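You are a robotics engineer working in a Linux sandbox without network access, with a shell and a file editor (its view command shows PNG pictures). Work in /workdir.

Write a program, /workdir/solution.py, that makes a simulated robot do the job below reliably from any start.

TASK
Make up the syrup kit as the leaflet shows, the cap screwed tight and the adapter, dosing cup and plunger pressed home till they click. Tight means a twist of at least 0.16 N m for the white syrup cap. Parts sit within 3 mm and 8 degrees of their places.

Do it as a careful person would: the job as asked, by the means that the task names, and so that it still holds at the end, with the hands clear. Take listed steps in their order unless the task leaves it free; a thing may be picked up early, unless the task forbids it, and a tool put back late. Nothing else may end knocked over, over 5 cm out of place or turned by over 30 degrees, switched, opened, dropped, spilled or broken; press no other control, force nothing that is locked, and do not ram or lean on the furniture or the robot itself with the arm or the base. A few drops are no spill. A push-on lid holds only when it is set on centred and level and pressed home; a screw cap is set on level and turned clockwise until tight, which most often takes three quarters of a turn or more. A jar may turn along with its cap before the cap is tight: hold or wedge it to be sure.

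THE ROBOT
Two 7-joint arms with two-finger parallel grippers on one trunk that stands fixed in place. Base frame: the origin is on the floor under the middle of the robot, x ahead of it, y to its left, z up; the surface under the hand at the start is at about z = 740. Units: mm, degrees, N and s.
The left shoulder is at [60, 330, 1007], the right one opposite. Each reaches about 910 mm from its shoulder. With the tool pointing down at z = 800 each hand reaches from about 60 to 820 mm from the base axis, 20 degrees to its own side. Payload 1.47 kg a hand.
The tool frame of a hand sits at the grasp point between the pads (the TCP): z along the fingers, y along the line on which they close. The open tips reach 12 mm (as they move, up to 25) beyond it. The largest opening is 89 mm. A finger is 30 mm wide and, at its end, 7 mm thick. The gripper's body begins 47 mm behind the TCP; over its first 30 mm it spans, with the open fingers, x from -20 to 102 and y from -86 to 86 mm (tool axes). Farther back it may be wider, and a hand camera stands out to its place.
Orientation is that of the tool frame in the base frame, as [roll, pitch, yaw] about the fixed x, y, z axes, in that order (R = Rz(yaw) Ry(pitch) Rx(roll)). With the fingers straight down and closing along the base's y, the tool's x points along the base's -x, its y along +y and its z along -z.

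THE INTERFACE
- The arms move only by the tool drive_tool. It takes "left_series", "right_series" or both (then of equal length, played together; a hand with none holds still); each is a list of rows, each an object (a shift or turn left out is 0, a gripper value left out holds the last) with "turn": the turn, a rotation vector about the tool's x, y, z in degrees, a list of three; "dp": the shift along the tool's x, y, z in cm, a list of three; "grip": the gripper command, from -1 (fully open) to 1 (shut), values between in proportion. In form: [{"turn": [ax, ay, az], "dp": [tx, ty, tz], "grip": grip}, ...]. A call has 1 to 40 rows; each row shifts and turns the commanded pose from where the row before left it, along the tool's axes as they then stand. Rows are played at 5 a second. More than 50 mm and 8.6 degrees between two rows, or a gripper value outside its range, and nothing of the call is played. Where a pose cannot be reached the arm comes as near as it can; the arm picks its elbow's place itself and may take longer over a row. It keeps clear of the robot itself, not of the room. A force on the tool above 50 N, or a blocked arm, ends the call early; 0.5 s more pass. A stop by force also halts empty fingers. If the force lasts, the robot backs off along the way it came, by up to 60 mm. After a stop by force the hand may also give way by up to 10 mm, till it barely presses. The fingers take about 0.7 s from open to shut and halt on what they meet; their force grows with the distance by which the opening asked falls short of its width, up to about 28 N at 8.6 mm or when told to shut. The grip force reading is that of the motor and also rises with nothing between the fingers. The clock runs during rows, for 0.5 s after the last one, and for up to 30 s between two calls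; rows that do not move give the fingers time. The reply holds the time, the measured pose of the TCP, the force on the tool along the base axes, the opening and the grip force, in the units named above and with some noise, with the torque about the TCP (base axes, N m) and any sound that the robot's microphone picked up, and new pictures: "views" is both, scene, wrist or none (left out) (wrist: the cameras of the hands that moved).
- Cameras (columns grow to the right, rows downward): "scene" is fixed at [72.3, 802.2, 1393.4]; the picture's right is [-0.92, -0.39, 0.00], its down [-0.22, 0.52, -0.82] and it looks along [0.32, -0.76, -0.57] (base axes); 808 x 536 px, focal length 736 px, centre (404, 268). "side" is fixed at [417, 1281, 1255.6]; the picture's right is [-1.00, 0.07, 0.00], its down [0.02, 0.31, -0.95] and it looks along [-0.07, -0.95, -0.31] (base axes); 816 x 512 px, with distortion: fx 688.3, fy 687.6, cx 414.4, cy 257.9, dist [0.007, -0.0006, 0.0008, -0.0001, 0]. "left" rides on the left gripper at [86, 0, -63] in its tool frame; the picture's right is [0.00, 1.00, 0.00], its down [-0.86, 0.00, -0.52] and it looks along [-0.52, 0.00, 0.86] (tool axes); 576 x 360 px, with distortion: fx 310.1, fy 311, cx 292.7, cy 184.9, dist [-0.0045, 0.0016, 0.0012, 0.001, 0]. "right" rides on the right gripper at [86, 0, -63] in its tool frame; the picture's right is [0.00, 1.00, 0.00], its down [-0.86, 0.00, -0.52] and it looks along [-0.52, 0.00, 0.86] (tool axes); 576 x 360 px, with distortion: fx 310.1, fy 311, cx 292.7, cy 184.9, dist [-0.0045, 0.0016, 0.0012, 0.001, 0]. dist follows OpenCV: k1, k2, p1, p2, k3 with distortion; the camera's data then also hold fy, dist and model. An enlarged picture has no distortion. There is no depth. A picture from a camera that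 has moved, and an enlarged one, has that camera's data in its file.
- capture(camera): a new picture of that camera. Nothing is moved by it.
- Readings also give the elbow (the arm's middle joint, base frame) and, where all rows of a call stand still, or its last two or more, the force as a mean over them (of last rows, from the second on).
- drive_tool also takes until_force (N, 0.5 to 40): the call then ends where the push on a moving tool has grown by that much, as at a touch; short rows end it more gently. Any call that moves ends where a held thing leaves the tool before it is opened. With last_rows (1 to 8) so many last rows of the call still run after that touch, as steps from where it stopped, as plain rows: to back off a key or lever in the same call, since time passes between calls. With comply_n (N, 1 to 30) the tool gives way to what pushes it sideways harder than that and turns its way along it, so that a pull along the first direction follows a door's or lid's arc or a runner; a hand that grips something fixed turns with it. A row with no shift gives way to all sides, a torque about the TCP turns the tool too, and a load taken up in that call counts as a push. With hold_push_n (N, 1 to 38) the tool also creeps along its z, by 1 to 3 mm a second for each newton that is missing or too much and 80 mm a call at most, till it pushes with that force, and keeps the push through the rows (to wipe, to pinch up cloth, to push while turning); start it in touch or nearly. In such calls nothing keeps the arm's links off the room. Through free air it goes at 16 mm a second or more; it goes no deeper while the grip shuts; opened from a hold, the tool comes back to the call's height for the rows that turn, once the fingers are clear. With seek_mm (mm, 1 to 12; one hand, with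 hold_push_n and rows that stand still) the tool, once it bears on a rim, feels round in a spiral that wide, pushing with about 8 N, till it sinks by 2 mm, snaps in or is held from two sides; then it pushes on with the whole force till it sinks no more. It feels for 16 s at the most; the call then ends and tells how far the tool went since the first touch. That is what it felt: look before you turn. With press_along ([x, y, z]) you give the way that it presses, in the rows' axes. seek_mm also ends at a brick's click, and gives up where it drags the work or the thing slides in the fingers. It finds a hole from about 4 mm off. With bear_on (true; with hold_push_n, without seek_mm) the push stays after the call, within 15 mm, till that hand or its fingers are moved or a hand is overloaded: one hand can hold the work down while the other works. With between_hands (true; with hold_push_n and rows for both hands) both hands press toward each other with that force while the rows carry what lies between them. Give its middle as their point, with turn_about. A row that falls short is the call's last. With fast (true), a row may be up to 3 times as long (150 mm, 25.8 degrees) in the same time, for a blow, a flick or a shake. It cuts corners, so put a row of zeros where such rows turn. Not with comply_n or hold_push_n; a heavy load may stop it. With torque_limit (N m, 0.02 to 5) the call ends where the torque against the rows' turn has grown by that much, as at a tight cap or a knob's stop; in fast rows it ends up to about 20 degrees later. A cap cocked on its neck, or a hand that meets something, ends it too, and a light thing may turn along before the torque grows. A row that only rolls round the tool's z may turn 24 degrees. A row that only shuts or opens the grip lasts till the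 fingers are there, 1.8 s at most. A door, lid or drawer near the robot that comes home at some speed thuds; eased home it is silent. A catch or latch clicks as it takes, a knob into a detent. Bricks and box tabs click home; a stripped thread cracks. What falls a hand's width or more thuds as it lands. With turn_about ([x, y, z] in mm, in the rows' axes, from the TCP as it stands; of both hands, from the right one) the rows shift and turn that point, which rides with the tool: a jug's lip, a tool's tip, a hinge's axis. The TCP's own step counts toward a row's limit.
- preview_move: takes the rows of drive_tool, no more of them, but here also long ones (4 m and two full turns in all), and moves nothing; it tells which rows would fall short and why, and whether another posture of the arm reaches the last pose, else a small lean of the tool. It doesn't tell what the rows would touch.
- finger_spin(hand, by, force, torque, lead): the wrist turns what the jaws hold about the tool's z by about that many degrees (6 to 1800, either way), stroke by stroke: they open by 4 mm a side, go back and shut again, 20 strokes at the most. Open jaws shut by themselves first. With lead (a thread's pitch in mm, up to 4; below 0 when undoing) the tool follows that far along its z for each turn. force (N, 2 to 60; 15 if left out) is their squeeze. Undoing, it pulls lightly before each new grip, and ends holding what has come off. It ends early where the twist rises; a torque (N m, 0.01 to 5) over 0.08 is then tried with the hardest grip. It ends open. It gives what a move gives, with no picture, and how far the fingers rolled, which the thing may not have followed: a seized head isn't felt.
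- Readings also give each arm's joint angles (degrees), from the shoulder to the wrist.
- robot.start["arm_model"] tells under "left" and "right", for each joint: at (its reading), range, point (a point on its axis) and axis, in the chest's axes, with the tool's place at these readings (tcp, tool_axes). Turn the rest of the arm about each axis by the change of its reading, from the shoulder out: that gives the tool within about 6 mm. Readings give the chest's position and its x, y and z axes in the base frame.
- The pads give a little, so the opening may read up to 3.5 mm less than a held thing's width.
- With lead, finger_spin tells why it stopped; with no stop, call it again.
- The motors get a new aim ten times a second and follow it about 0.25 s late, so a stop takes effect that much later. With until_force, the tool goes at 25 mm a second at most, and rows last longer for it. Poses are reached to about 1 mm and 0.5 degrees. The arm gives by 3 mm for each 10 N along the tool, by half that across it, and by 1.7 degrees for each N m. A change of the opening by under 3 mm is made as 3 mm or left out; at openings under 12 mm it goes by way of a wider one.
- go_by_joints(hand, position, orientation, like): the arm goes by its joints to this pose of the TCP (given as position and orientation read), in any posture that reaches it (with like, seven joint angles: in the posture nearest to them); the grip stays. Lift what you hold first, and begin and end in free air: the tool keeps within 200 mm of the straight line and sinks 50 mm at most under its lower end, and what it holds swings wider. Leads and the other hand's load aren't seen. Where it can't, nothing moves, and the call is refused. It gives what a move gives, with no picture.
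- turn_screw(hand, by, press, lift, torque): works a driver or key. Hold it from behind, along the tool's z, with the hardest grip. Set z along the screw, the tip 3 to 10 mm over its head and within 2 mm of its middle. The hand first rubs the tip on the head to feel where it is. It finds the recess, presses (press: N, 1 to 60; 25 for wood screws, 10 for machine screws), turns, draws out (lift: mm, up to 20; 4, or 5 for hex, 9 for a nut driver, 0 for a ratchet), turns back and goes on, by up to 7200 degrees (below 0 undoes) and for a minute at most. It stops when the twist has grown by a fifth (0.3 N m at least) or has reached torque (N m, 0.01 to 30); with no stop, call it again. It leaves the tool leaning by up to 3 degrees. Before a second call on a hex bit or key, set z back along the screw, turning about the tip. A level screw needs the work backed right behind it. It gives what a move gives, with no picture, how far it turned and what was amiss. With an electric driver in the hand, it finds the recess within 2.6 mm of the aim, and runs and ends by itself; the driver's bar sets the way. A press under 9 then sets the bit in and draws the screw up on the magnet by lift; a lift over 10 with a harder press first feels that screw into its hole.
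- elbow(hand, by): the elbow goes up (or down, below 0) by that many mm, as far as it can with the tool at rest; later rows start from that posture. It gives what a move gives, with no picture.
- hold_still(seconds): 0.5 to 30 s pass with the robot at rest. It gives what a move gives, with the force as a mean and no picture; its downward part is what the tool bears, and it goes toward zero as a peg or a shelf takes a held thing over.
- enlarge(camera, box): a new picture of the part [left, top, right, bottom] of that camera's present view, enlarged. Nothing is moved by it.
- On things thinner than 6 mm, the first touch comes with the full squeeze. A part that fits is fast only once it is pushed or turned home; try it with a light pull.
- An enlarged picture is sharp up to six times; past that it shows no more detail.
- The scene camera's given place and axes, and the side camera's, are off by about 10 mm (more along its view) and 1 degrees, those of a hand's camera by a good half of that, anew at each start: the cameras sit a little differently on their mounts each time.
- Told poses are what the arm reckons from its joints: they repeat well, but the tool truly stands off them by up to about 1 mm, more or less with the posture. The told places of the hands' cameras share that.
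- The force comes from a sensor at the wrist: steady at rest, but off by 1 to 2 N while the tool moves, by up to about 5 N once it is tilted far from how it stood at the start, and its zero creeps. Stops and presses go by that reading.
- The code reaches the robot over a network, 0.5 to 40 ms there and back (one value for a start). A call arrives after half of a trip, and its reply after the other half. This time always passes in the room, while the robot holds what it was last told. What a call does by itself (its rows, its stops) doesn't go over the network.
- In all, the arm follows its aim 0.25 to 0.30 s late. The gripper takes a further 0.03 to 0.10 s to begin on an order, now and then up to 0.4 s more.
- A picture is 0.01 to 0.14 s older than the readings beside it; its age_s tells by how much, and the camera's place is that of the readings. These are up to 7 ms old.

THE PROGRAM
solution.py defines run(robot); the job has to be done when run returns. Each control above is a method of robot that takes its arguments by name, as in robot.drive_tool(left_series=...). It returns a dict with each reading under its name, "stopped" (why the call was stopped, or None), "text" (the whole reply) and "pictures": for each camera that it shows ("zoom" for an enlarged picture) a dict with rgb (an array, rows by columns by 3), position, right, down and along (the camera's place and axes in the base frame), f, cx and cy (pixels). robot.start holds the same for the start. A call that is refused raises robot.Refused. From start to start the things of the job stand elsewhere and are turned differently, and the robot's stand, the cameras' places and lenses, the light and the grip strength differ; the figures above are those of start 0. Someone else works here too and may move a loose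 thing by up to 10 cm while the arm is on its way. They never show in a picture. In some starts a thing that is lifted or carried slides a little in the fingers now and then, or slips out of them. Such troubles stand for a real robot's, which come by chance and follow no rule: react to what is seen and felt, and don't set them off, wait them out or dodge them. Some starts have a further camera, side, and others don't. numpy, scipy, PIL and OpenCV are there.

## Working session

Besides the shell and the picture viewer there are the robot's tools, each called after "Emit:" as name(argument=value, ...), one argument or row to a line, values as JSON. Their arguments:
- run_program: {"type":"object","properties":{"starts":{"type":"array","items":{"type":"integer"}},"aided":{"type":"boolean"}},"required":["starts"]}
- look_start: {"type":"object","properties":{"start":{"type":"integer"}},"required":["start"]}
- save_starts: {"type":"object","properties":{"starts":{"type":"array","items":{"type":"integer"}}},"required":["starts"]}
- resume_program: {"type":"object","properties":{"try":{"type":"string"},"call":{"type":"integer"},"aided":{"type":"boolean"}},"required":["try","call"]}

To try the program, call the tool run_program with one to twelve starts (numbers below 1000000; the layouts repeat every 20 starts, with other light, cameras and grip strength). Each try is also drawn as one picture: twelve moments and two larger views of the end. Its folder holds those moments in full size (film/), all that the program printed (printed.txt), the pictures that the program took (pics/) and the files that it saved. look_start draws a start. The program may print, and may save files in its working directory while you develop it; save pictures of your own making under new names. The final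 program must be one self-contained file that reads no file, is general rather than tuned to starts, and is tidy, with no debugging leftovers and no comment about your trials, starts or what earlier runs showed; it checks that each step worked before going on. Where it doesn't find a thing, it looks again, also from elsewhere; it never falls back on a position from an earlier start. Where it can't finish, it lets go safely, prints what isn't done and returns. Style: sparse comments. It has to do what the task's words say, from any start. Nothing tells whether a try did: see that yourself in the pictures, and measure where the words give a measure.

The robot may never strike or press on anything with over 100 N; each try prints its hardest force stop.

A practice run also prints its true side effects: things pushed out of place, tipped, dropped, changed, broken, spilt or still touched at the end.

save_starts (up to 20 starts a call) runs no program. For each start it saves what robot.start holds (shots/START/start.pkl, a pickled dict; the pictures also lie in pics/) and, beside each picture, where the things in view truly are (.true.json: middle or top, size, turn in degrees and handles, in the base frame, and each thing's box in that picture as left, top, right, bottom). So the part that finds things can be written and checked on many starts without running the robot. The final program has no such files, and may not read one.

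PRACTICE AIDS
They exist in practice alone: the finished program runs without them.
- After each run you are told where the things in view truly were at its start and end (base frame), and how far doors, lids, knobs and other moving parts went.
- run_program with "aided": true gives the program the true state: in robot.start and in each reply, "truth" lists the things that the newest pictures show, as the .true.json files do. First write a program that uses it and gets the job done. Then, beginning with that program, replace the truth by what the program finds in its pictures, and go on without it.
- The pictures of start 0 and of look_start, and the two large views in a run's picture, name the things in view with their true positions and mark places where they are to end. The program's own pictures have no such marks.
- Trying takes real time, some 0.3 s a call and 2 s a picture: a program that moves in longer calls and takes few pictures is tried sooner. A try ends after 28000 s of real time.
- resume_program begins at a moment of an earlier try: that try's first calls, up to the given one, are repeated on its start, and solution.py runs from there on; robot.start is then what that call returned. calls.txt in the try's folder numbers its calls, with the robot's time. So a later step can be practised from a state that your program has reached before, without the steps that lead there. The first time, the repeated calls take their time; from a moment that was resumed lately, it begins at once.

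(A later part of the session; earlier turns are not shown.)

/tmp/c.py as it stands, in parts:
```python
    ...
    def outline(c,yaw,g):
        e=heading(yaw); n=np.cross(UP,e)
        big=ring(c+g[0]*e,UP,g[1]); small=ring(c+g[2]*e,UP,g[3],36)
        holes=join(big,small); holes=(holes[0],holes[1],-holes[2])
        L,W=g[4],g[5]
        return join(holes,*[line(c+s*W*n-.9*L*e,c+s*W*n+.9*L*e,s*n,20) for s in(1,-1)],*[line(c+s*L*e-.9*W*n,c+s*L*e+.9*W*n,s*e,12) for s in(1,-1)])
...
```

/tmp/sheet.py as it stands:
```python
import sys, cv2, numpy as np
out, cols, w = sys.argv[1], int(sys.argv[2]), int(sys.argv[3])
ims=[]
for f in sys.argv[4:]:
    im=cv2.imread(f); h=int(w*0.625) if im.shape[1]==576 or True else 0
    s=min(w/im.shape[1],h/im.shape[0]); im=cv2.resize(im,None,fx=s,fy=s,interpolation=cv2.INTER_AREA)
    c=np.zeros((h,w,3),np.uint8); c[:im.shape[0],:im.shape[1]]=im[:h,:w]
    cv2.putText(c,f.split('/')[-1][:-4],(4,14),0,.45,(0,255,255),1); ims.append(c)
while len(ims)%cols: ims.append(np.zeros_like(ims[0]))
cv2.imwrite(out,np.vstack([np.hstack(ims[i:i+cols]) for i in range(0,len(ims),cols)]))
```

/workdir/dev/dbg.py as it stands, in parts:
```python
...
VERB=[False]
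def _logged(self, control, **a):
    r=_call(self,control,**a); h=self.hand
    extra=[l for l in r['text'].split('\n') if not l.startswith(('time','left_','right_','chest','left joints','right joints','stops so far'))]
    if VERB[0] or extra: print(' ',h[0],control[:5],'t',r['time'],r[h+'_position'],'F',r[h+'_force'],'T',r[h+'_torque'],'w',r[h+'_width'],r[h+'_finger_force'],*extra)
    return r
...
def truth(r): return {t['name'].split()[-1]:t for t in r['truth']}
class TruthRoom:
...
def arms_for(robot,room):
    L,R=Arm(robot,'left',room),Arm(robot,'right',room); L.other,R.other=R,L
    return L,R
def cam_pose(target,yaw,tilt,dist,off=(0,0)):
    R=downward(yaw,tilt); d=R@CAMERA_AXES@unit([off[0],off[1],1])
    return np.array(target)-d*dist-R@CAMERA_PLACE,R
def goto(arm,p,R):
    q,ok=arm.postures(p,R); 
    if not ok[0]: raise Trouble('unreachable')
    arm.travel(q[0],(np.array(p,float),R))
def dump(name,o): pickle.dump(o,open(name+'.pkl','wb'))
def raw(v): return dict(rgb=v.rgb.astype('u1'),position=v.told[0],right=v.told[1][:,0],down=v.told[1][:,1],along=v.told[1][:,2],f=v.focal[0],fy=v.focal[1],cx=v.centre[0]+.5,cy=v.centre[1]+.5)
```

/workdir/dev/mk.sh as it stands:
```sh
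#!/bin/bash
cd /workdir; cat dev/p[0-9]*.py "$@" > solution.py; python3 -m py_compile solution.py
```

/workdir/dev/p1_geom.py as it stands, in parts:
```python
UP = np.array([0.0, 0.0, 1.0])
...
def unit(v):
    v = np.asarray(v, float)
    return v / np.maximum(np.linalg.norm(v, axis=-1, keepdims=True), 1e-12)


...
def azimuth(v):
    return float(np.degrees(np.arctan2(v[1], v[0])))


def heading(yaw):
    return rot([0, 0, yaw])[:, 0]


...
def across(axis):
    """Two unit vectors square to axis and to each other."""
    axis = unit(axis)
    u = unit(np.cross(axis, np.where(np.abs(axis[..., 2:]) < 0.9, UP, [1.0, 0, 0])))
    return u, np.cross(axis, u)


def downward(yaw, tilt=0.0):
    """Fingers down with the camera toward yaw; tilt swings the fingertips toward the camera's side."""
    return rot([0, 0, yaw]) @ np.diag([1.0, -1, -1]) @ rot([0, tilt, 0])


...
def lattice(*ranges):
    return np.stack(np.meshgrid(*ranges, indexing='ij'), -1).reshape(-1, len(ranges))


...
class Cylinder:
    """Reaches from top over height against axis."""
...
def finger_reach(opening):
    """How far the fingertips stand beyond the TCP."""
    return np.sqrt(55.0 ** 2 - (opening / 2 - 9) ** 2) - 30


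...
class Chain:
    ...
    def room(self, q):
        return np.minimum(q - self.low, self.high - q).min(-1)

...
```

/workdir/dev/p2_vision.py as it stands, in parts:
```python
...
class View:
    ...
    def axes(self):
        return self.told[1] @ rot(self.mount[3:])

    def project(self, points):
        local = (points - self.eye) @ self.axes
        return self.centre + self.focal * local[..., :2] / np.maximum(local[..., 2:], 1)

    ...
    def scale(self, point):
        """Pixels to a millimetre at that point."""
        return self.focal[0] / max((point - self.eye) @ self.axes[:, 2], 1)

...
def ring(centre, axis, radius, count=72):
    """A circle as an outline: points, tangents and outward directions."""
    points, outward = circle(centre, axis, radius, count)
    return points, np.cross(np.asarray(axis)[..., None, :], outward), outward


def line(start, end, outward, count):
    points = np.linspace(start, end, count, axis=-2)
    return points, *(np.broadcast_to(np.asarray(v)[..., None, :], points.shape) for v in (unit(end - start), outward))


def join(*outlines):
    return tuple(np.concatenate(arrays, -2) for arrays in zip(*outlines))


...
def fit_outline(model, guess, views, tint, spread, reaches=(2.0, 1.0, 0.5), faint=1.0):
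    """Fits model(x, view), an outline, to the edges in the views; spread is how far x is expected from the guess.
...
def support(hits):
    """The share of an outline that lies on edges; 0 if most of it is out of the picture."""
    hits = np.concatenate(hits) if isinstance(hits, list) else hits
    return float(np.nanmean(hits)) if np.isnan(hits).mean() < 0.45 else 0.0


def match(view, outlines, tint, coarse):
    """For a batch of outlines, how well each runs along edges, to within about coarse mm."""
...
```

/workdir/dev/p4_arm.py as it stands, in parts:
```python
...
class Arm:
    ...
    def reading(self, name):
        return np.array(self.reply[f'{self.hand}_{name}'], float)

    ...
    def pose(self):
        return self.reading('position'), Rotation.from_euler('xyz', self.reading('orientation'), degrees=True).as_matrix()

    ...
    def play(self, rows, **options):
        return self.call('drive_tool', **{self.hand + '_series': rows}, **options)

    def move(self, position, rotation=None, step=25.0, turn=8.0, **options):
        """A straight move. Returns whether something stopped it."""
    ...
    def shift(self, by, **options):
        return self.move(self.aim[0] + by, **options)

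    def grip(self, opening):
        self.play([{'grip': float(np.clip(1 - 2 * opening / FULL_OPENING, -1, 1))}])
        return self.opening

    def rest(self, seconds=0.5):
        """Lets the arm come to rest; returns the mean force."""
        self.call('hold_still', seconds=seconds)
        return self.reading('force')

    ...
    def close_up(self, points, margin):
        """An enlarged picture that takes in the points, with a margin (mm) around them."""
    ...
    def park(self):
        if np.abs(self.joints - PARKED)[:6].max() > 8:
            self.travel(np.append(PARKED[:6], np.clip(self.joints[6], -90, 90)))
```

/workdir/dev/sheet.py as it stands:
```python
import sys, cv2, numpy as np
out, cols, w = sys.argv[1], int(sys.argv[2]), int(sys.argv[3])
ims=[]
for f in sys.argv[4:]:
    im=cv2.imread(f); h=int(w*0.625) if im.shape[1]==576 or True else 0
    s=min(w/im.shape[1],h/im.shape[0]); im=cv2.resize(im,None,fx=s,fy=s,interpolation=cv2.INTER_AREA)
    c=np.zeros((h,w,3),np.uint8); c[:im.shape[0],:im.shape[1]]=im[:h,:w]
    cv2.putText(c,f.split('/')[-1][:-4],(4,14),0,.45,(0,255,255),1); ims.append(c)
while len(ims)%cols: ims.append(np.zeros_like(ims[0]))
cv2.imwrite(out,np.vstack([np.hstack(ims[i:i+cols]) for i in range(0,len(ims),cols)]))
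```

View /workdir/view/a.png

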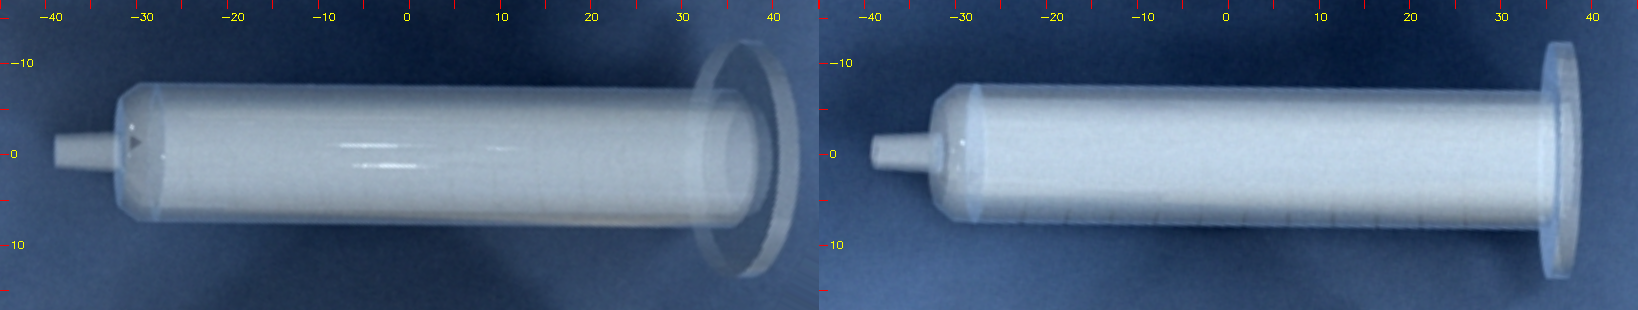

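```bash
cd /workdir; cat > dev/x_common.py <<'EOF'
LIGHT=[1,1,1]
def inward(o): return o[0],o[1],-o[2]
def holder_outline(c,yaw):
    e=heading(yaw); n=np.cross(UP,e); L,W=52.07,28.0
    return join(inward(ring(c-22.05*e,UP,20.65)),inward(ring(c+34.07*e,UP,8.18,36)),*[line(c+s*W*n-.9*L*e,c+s*W*n+.9*L*e,s*n,20) for s in(1,-1)],*[line(c+s*L*e-.9*W*n,c+s*L*e+.9*W*n,s*e,12) for s in(1,-1)])
def find_holder(v,c,yaw,span=12):
    G=lattice(np.arange(-span,span+.1,1.5),np.arange(-span,span+.1,1.5),[0]); o=holder_outline(c,yaw)
    sc=match(v,(o[0]+G[:,None],o[1],o[2]),LIGHT,1.5)
    x,h=fit_outline(lambda x,v:holder_outline(x[:3],x[3]),np.r_[c+G[sc.argmax()],yaw],[v],LIGHT,5,(3,1.5,.7))
    return x[:3],x[3],support(h)
def calib(arm,room,base):
    H=room.things['holder']; top=H.centre+[0,0,18]; yaw=azimuth(H.axes[:,0]); views=[]; obs=[]
    for dy,tilt,dist,off in ((-130,0,260,(0,0)),(-50,15,230,(.3,0)),(30,5,300,(-.3,-.1)),(130,20,230,(0,-.15))):
        goto(arm,*cam_pose(top,base+dy,tilt,dist,off)); arm.rest(); v=arm.close_up(H.outline(),10); views.append(v)
        c,y,s=find_holder(v,top,yaw); obs.append(v.project(holder_outline(c,y)[0][::6]))
    x0=np.r_[np.zeros(6),top,yaw]
    def res(x):
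        arm.mount[:]=x[:6]; P=holder_outline(x[6:9],x[9])[0][::6]
        return np.concatenate([(v.project(P)-o).ravel()/v.scale(top) for v,o in zip(views,obs)]+[(x-x0)/np.r_[[5]*3,[.6]*3,5,5,1,3]])
    r=least_squares(res,x0); arm.mount[:]=r.x[:6]; print('mount',r.x,np.std(r.fun))
TOPS={'adapter':(12.05,[-1,1,.3],0),'cap':(15.8,LIGHT,0),'bottle':(9.35,[1,.3,0],1),'cup':(18.05,LIGHT,0),'plunger':(9.05,[1,0,1],0),'barrel':(13,LIGHT,0)}
def find_top(arm,name,c,span=5,axis=UP,tilt=.01):
    r,tint,inw=TOPS[name]; c=np.array(c,float)
    v=arm.close_up(ring(c,axis,r)[0],span+4); f=inward if inw else (lambda o:o); u,w=across(axis)
    G=lattice(np.arange(-span,span+.1,.8),np.arange(-span,span+.1,.8),[-2,0,2])+c
    sc=match(v,f(ring(G,np.tile(axis,(len(G),1)),r)),tint,.8)
    ax=lambda x:unit(axis+np.radians(x[3])*u+np.radians(x[4])*w)
    x,h=fit_outline(lambda x,v:f(ring(x[:3],ax(x),r)),np.r_[G[sc.argmax()],0,0],[v],tint,[5,5,5,tilt,tilt],(1.5,.7,.4))
    print('   top',name,x,'sup',round(support(h),2),'moved',x[:3]-c)
    return x[:3],ax(x)
def pick(arm,name,top,yaw,depth,width,force=0):
    R=downward(yaw); goto(arm,top+[0,0,85],R); arm.grip(width+16); arm.rest()
    top,_=find_top(arm,name,top,8)
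    p=top+UP*(finger_reach(width)-depth)
    arm.move(p+[0,0,depth+6]); arm.move(p,until_force=5); arm.grip(0 if not force else width-force); print('  gripped',arm.opening,arm.reading('finger_force'),arm.pose[0]-p)
    held=(top-arm.pose[0])@arm.pose[1]
    arm.shift([0,0,30]); print('  weight',arm.rest())
    return inhand(arm,name,held)
def inhand(arm,name,held):
    p,R=arm.pose; c,a=find_top(arm,name,p+R@held,3,UP,5); h=(c-p)@R; print('  held',h,'was',held,'axis',a@R); return h
EOF
cat > dev/e5.py <<'EOF'
def run(robot):
    T=truth(robot.start); room=TruthRoom(T); L,R=arms_for(robot,room); out={}
    R.park(); calib(L,room,-40); a=L; yaw=-130; Rd=downward(yaw)
    H=room.things['holder']; hc=H.centre+[0,0,18]; hy=azimuth(H.axes[:,0])
    held=pick(a,'bottle',room.things['bottle'].top,yaw,16,25); del room.things['bottle']
    def over(target,held,height,gap,back=0):
        return target+UP*(height+gap)-Rd@held-back*Rd[:,0]
    a.shift([0,0,25]); a.move(over(hc-22*heading(hy),held,94,15,55)); a.rest()
    v=a.close_up(H.outline(),10); hc,hy,s=find_holder(v,hc,hy); print('holder',hc,hy,s); hole=hc-22.05*heading(hy)
    held=inhand(a,'bottle',held); VERB[0]=True
    a.move(over(hole,held,94,4)); a.rest(); print(a.pose[0]-a.aim[0])
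    a.move(over(hole,held,94,-40),until_force=4); print('bottom z',(a.pose[0]+Rd@held)[2]-94); a.rest()
    a.grip(45); a.shift([0,0,60]); VERB[0]=False; a.rest()
    mouth,_=find_top(a,'bottle',hole+[0,0,61]); print('mouth-hole',mouth-hole)
    room.things['bottle']=Cylinder(mouth,UP,20,94)
    held=pick(a,'adapter',room.things['adapter'].top,yaw,4,24); del room.things['adapter']
    a.shift([0,0,90]); a.move(over(mouth,held,12.5,15,30)); a.rest()
    mouth,_=find_top(a,'bottle',mouth); held=inhand(a,'adapter',held); VERB[0]=True
    a.move(over(mouth,held,12.5,3)); a.rest(); print(a.pose[0]-a.aim[0])
    a.move(over(mouth,held,12.5,-7),until_force=3,step=2); print('top over mouth',(a.pose[0]+Rd@held-mouth)); a.rest()
    a.grip(40); a.shift([0,0,40]); a.rest(); find_top(a,'adapter',mouth+[0,0,5]); a.grip(0)
    a.move(mouth+[0,0,24.3+14])
    for F in (3,8,8,8):
        a.move(mouth+[0,0,24.3-8],until_force=F,step=2); a.rest(); print('tips over mouth',a.pose[0][2]-24.3-mouth[2])
    a.shift([0,0,40]); a.grip(50); a.rest(); VERB[0]=False; find_top(a,'adapter',mouth+[0,0,2])
    held=pick(a,'cap',room.things['cap'].top-[0,0,.9],yaw,12,32); del room.things['cap']
    a.shift([0,0,90]); a.move(over(mouth,held,19,15,35)); a.rest()
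    top,_=find_top(a,'adapter',mouth+[0,0,2]); held=inhand(a,'cap',held); VERB[0]=True
    a.move(over(top,held,19,3)); a.rest(); print(a.pose[0]-a.aim[0])
    a.move(over(top,held,19,-22),until_force=3,step=2); print('cap top over adapter',(a.pose[0]+Rd@held-top)); a.rest()
    dump('state',dict(mount=a.mount,top=top,held=held,hc=hc,hy=hy))
EOF
dev/mk.sh dev/dbg.py dev/x_common.py dev/e5.py
```

```text
(no output)
```

Emit:
run_program(
  starts=[12],
  aided=true,
)

```text
start 12: the program ran to its end; ended at 100 s after 95 calls; force stops 0; side effects: syrup cap is still touched; picture: runs/008_start12/film.png
truly, at the start (base frame, mm): beige kit holder middle [451.0, 43.0, 766.0], turned -93.0 degrees; brown syrup bottle middle [351.0, 102.0, 795.0], turned -47.0 degrees; oral syringe barrel middle [423.0, -48.0, 758.0], turned -134.0 degrees; teal neck adapter middle [441.0, 234.0, 754.0], turned -175.0 degrees; white syrup cap middle [376.0, 208.0, 758.0], turned -53.0 degrees; clear dosing cup middle [509.0, -56.0, 759.0], turned 81.0 degrees; purple plunger middle [373.0, -128.0, 788.0], turned -93.0 degrees; syrup work board middle [421.0, 45.0, 757.0], turned -93.0 degrees; syrup leaflet middle [744.0, 62.0, 873.0], turned -87.0 degrees
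truly, at the end (base frame, mm): beige kit holder middle [451.0, 43.0, 766.0], turned -93.0 degrees; brown syrup bottle middle [453.0, 65.0, 799.0], turned -47.0 degrees; oral syringe barrel middle [420.0, -52.0, 758.0], turned -135.0 degrees; teal neck adapter middle [452.0, 65.0, 843.0], turned 178.0 degrees; white syrup cap middle [456.0, 68.0, 859.0], turned -54.0 degrees; clear dosing cup middle [509.0, -56.0, 759.0], turned 81.0 degrees; purple plunger middle [373.0, -128.0, 788.0], turned -93.0 degrees; syrup work board middle [421.0, 45.0, 757.0], turned -93.0 degrees; syrup leaflet middle [744.0, 62.0, 873.0], turned -87.0 degrees
in row 5 (left hand): the force on the tool changed by as much as was asked; the commanded pose now lies on the row's line, as far along as the tool got
  l hold_ t 74.1 [452.6, 66.4, 872.8] F [0.1, -0.3, 1.3] T [0.02, 0.0, 0.0] w 0.0 20.9
tips over mouth 1.3019489289563353
  l drive t 75.6 [452.7, 66.4, 872.8] F [0.3, -0.4, 1.4] T [0.02, 0.01, 0.01] w 0.0 20.9 stopped in row 5 (left hand): the force on the tool changed by as much as was asked; the commanded pose now lies on the row's line, as far along as the tool got
  l hold_ t 76.6 [452.7, 66.3, 872.9] F [0.3, -0.1, 0.5] T [0.0, 0.02, 0.01] w 0.0 21.2
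tips over mouth 1.401948928956358
  l drive t 78.0 [452.7, 66.3, 872.8] F [0.3, 0.0, 0.9] T [-0.03, 0.0, 0.0] w 0.0 21.2 stopped in row 4 (left hand): the force on the tool changed by as much as was asked; the commanded pose now lies on the row's line, as far along as the tool got
  l hold_ t 79.0 [452.7, 66.4, 872.8] F [0.2, -0.2, 1.1] T [0.0, 0.0, 0.01] w 0.0 20.8
tips over mouth 1.3019489289563353
  l drive t 79.9 [451.8, 67.0, 912.6] F [0.4, 0.2, -0.4] T [-0.03, 0.06, -0.01] w 0.0 22.2
  l drive t 81.0 [452.0, 66.8, 912.8] F [0.1, 0.2, -0.1] T [-0.04, 0.02, 0.0] w 50.0 0.0
  l hold_ t 82.1 [452.0, 66.8, 912.8] F [0.1, 0.0, -0.3] T [0.0, 0.01, 0.0] w 50.0 0.0
   top adapter [451.87  64.54 852.21  -0.     0.  ] sup 0.82 moved [-0.81 -1.89  3.01]
   top cap [376.74 209.15 767.6    0.    -0.  ] sup 0.99 moved [0.74 1.15 0.5 ]
  gripped 30.8 27.2 [-0.14  0.15  0.25]
  weight [ 0.3  0.  -0.5]
   top cap [372.61 207.49 801.9    5.34   1.71] sup 0.42 moved [-3.73 -1.87  4.5 ]
  held [3.85 1.44 8.3 ] was [ 0.02 -0.2  12.8 ] axis [-0.05  0.08 -1.  ]
   top adapter [452.66  65.7  850.56  -0.     0.  ] sup 1.0 moved [-0.01 -0.73  1.37]
   top cap [474.43  92.48 876.02  -6.56   0.81] sup 0.31 moved [-0.38 -1.01 -4.77]
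  held [ 4.87  1.09 13.08] was [3.85 1.44 8.3 ] axis [ 0.1  -0.06 -0.99]
  l drive t 96.3 [456.5, 69.1, 885.8] F [0.5, -0.1, -0.1] T [0.01, 0.06, 0.01] w 30.8 27.7
  l hold_ t 97.3 [456.4, 68.8, 885.8] F [0.3, 0.0, -0.1] T [-0.01, 0.05, 0.01] w 30.8 27.1
[-0.23  0.07  0.16]
  l drive t 99.1 [456.4, 68.8, 877.9] F [0.2, 0.3, 0.6] T [-0.05, 0.03, 0.01] w 30.8 26.7 stopped in row 6 (left hand): the force on the tool changed by as much as was asked; the commanded pose now lies on the row's line, as far along as the tool got
cap top over adapter [-0.23  0.07 14.26]
  l hold_ t 100.1 [456.4, 68.7, 877.9] F [0.3, 0.1, 0.5] T [-0.01, 0.05, 0.01] w 30.8 26.8
```

```bash
cd /workdir; d=$(ls -d runs/* | tail -1); head -c -3300 $d/printed.txt | cut -c1-330; tail -2 $d/calls.txt | cut -c1-200
```

```text
mount [ -5.4    1.6    5.4   -0.33   0.14  -0.15 451.1   44.73 784.19 -92.73] 0.1461936868867705
   top bottle [351.7  102.89 843.27   0.    -0.  ] sup 1.0 moved [0.7  0.89 1.27]
  gripped 24.8 27.0 [-0.1   0.31  0.04]
  weight [ 0.3  0.1 -1.4]
   top bottle [352.1  103.02 873.32   0.14   0.09] sup 0.96 moved [0.19 0.33 0.15]
  held [-0.2  -0.2   8.78] was [ 0.17 -0.26  8.93] axis [-0.  0. -1.]
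holder [451.07  44.42 783.74] -92.61190579361794 0.9906542056074766
   top bottle [487.91 107.17 892.5    0.17   0.06] sup 0.96 moved [-0.29  0.05 -0.52]
  held [-0.06  0.05  9.3 ] was [-0.2  -0.2   8.78] axis [-0.  0. -1.]
  l drive t 37.4 [452.3, 66.5, 890.8] F [0.1, -0.1, -1.2] T [0.02, 0.01, 0.01] w 24.8 27.1
  l hold_ t 38.4 [452.6, 66.6, 891.1] F [0.3, 0.2, -1.4] T [-0.02, 0.04, 0.01] w 24.8 26.9
[0.52 0.23 0.06]
  l drive t 40.7 [452.4, 66.6, 856.0] F [0.0, 0.1, 0.7] T [0.01, 0.04, 0.01] w 24.8 27.0 stopped in row 2 (left hand): the force on the tool changed by as much as was asked; the commanded pose now lies on the row's line, as far along as the tool got
bottom z 752.7012269466152
  l hold_ t 41.7 [452.4, 66.6, 856.0] F [0.2, -0.1, 0.6] T [0.0, 0.03, 0.0] w 24.8 27.1
  l drive t 42.6 [452.4, 66.6, 856.0] F [0.3, 0.1, -0.2] T [-0.02, 0.04, 0.0] w 45.2 0.1
  l drive t 43.8 [452.3, 66.9, 916.2] F [0.1, 0.1, -0.2] T [0.0, 0.01, 0.0] w 45.2 0.0
   top bottle [452.5   66.53 846.98   0.    -0.  ] sup 1.0 moved [0.42 0.08 2.24]
mouth-hole [ 0.42  0.08 63.24]
   top adapter [441.27 235.16 760.94   0.    -0.  ] sup 1.0 moved [0.27 1.16 0.44]
  gripped 23.9 27.1 [-0.37  0.24 -0.16]
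  weight [ 0.3 -0.1  0. ]
   top adapter [440.67 234.24 791.88  -1.39   3.03] sup 0.54 moved [-0.5  -0.62  0.54]
  held [ 0.74 -0.46 20.22] was [-0.06 -0.44 20.76] axis [ 0.05  0.02 -1.  ]
   top bottle [452.68  66.42 847.2    0.    -0.  ] sup 1.0 moved [ 0.18 -0.11  0.22]
   top adapter [468.83  86.97 874.95  -3.77  11.96] sup 0.15 moved [-2.74 -3.07  1.07]
  held [ 4.85 -0.34 19.15] was [ 0.74 -0.46 20.22] axis [ 0.18  0.11 -0.98]
  l drive t 60.0 [455.1, 70.5, 881.3] F [0.1, 0.0, -0.2] T [0.01, 0.03, 0.0] w 23.9 27.0
  l hold_ t 61.0 [455.5, 70.7, 881.6] F [0.3, -0.2, -0.2] T [0.03, 0.05, 0.0] w 23.9 26.6
[-0.03  0.34 -0.25]
  l drive t 62.4 [455.8, 70.3, 878.8] F [0.0, 0.1, 0.6] T [0.01, 0.03, 0.01] w 23.9 26.7 stopped in row 4 (left hand): the force on the tool changed by as much as was asked; the commanded pose now lies on the row's line, as far along as the tool got
top over mouth [ 0.27 -0.06 12.45]
  l hold_ t 63.4 [455.9, 70.3, 878.8] F [0.1, -0.2, 0.4] T [0.03, 0.04, 0.01] w 23.9 27.3
  l drive t 64.3 [455.9, 70.3, 878.8] F [0.5, 0.0, 0.0] T [0.0, 0.08, 0.01] w 39.6 0.1
  l drive t 65.2 [455.8, 70.7, 918.8] F [0.5, 0.0, -0.2] T [-0.01, 0.07, -0.01] w 39.6 0.1
  l hold_ t 66.2 [455.9, 
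94 99.1 s drive_tool
95 100.1 s hold_still
```

```bash
cd /workdir; d=runs/008_start12; python3 dev/sheet.py view/a.png 4 440 $(ls $d/pics/*zoom.png | tail -n +6); grep -n -i "click\|sound" $d/printed.txt | cut -c1-300; grep "tips over\|top adapter" $d/printed.txt
```

```text
   top adapter [441.27 235.16 760.94   0.    -0.  ] sup 1.0 moved [0.27 1.16 0.44]
   top adapter [440.67 234.24 791.88  -1.39   3.03] sup 0.54 moved [-0.5  -0.62  0.54]
   top adapter [468.83  86.97 874.95  -3.77  11.96] sup 0.15 moved [-2.74 -3.07  1.07]
   top adapter [450.64  64.26 851.41  -0.     0.  ] sup 0.44 moved [-2.04 -2.16 -0.79]
tips over mouth 1.401948928956358
tips over mouth 1.3019489289563353
tips over mouth 1.401948928956358
tips over mouth 1.3019489289563353
   top adapter [451.87  64.54 852.21  -0.     0.  ] sup 0.82 moved [-0.81 -1.89  3.01]
   top adapter [452.66  65.7  850.56  -0.     0.  ] sup 1.0 moved [-0.01 -0.73  1.37]
```

View /workdir/view/a.png

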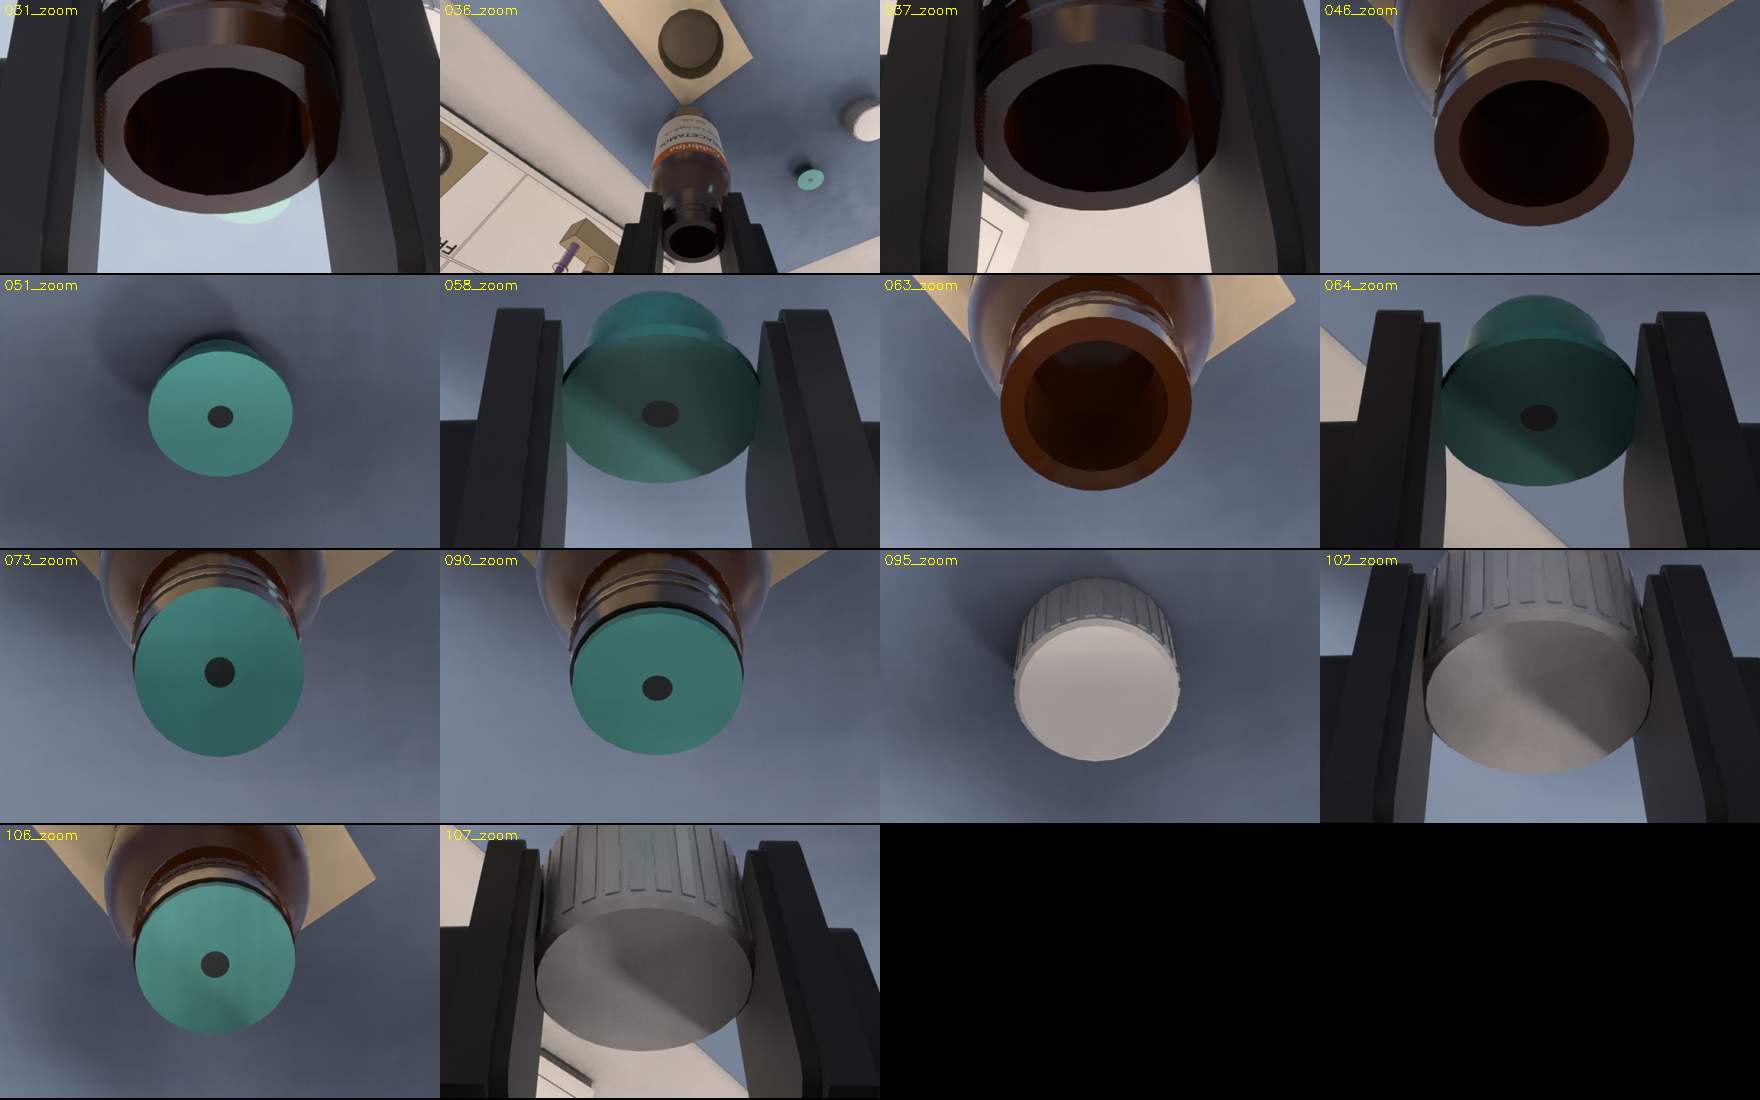

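```bash
cd /workdir; python3 - <<'EOF'
s=open('dev/x_common.py').read()
s=s.replace("print('  held',h,'was',held,'axis',a@R); return h","dump('held_%s_%d'%(name,arm.reply['time']),dict(view=raw(LAST[0]),mount=arm.mount.copy(),pose=(p,R),held=held)); return held*[1,0,1]")
s=s.replace("f=inward if inw","LAST[:]=[v]; f=inward if inw").replace("TOPS=","LAST=[]\nTOPS=")
s=s.replace("    print('   top',name,x,'sup'","    if tilt<1: print('   top',name,x[:3],'sup'")
open('dev/x_common.py','w').write(s)
s=open('dev/dbg.py').read()
s=s.replace("    if VERB[0] or extra:","    extra=[e.replace('the force on the tool changed by as much as was asked; the commanded pose now lies on the row\\'s line, as far along as the tool got','FORCE').replace('stopped in row','stop').replace(' hand)',')') for e in extra]\n    if VERB[0] or extra:")
open('dev/dbg.py','w').write(s)
s=open('dev/e5.py').read()
s=s.replace("""    for F in (3,8,8,8):
        a.move(mouth+[0,0,24.3-8],until_force=F,step=2); a.rest(); print('tips over mouth',a.pose[0][2]-24.3-mouth[2])
""","""    a.move(mouth+[0,0,24.3-8],until_force=3,step=2)
    for F in (5,10,15,20,26):
        a.play([{}]*6,hold_push_n=F); print('tips over mouth',a.pose[0][2]-24.3-mouth[2])
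""").replace("held=inhand(a,'bottle',held); VERB[0]=True","held=inhand(a,'bottle',held)").replace("held=inhand(a,'adapter',held); VERB[0]=True","held=inhand(a,'adapter',held)").replace("until_force=3,step=2)\n    for F","until_force=3,step=2); VERB[0]=True\n    for F")
open('dev/e5.py','w').write(s)
EOF
dev/mk.sh dev/dbg.py dev/x_common.py dev/e5.py
```

```text
(no output)
```

Emit:
run_program(
  starts=[12],
  aided=true,
)

```text
start 12: the program ran to its end; ended at 105 s after 96 calls; force stops 0; side effects: syrup cap is still touched; picture: runs/009_start12/film.png
truly, at the start (base frame, mm): beige kit holder middle [451.0, 43.0, 766.0], turned -93.0 degrees; brown syrup bottle middle [351.0, 102.0, 795.0], turned -47.0 degrees; oral syringe barrel middle [423.0, -48.0, 758.0], turned -134.0 degrees; teal neck adapter middle [441.0, 234.0, 754.0], turned -175.0 degrees; white syrup cap middle [376.0, 208.0, 758.0], turned -53.0 degrees; clear dosing cup middle [509.0, -56.0, 759.0], turned 81.0 degrees; purple plunger middle [373.0, -128.0, 788.0], turned -93.0 degrees; syrup work board middle [421.0, 45.0, 757.0], turned -93.0 degrees; syrup leaflet middle [744.0, 62.0, 873.0], turned -87.0 degrees
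truly, at the end (base frame, mm): beige kit holder middle [458.0, 39.0, 766.0], turned -98.0 degrees; brown syrup bottle middle [402.0, 113.0, 781.0], turned -79.0 degrees; oral syringe barrel middle [421.0, -52.0, 758.0], turned -135.0 degrees; teal neck adapter middle [456.0, 68.0, 758.0], turned -3.0 degrees; white syrup cap middle [458.0, 81.0, 838.0], turned -52.0 degrees; clear dosing cup middle [509.0, -56.0, 759.0], turned 81.0 degrees; purple plunger middle [373.0, -128.0, 788.0], turned -93.0 degrees; syrup work board middle [421.0, 45.0, 757.0], turned -93.0 degrees; syrup leaflet middle [744.0, 62.0, 873.0], turned -87.0 degrees
  -0.38   0.23  -0.32 450.94  44.59 784.04 -92.54] 0.17038898841966266
   top bottle [352.  102.5 842.8] sup 1.0 moved [1.  0.5 0.8]
  gripped 24.8 26.7 [-0.7   0.3   0.21]
  weight [ 0.1 -0.2 -1.4]
  l drive t 34.6 [460.6, 106.1, 902.6] F [0.4, -0.2, -0.3] T [0.02, 0.05, 0.01] w 0.0 18.9 stop 5 (left): the held thing left the tool; the commanded pose is now the measured one
holder [454.23  41.96 783.46] -94.47430742760567 0.875968992248062
[-0.21  0.32 -0.16]
bottom z 742.7994865167105
   top bottle [453.21  70.35 843.93] sup 0.12 moved [-2.74  6.4  -0.53]
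mouth-hole [-2.74  6.4  60.47]
   top adapter [441.19 234.99 760.6 ] sup 1.0 moved [0.19 0.99 0.1 ]
  gripped 23.9 27.2 [-0.19  0.11 -0.12]
  weight [ 0.3  0.  -0.1]
   top bottle [455.38  76.22 844.13] sup 0.12 moved [2.17 5.88 0.2 ]
[0.64 0.3  0.27]
top over mouth [0.14 0.1  5.97]
   top adapter [454.7   74.75 849.44] sup 0.14 moved [-0.68 -1.47  0.31]
  l drive t 73.4 [455.3, 76.2, 848.1] F [0.3, 0.0, -0.1] T [0.01, 0.04, 0.0] w 0.0 22.2
tips over mouth -20.333256713260198
  l drive t 75.2 [455.2, 76.5, 830.6] F [0.8, -0.1, 1.0] T [-0.02, 0.0, 0.01] w 0.0 21.8
tips over mouth -37.8332567132602
  l drive t 76.9 [455.9, 76.3, 807.2] F [-4.3, 2.6, 12.3] T [0.19, 0.09, 0.06] w 0.0 20.8
tips over mouth -61.233256713260175
  l drive t 78.7 [455.9, 76.2, 807.0] F [-7.9, 4.7, 19.5] T [0.28, 0.09, 0.08] w 0.0 21.2
tips over mouth -61.43325671326022
  l drive t 80.4 [455.9, 76.2, 806.8] F [-9.2, 6.5, 25.4] T [0.34, 0.1, 0.09] w 0.0 21.3
tips over mouth -61.633256713260266
  l drive t 81.3 [455.1, 76.7, 834.1] F [0.0, 0.0, -0.2] T [0.01, 0.01, 0.0] w 0.0 21.9
  l drive t 82.5 [455.3, 76.6, 835.0] F [0.2, 0.0, 0.0] T [0.01, 0.04, 0.0] w 49.7 0.1
  l hold_ t 83.5 [455.3, 76.5, 835.0] F [0.3, 0.1, 0.2] T [-0.02, 0.05, 0.0] w 49.7 0.0
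   top adapter [452.84  69.34 844.44] sup 0.1 moved [-2.54 -6.89 -1.7 ]
   top cap [376.91 208.7  767.48] sup 0.96 moved [0.91 0.7  0.38]
  gripped 30.8 27.1 [-0.61  0.3   0.17]
  weight [ 0.3 -0.1 -0.4]
   top adapter [457.87  81.35 849.58] sup 0.08 moved [2.49 5.12 3.44]
  l drive t 99.3 [457.5, 81.6, 884.4] F [0.3, 0.3, 0.0] T [-0.04, 0.05, 0.01] w 30.8 27.1
  l hold_ t 100.4 [457.8, 81.8, 884.5] F [0.1, 0.0, -0.1] T [0.0, 0.02, 0.0] w 30.8 27.0
[0.03 0.58 0.2 ]
  l drive t 103.5 [457.9, 81.6, 859.4] F [0.3, 0.0, -0.5] T [0.01, 0.03, 0.0] w 30.8 26.7
cap top over adapter [ 0.13  0.38 -2.9 ]
  l hold_ t 104.5 [457.9, 81.5, 859.4] F [0.3, 0.1, -0.1] T [-0.01, 0.04, 0.01] w 30.8 26.4
```

```bash
cd /workdir; d=$(ls -d runs/* | tail -1); head -c -3000 $d/printed.txt | cut -c1-330; tail -2 $d/calls.txt | cut -c1-200
```

```text
95 103.5 s drive_tool
96 104.5 s hold_still
```

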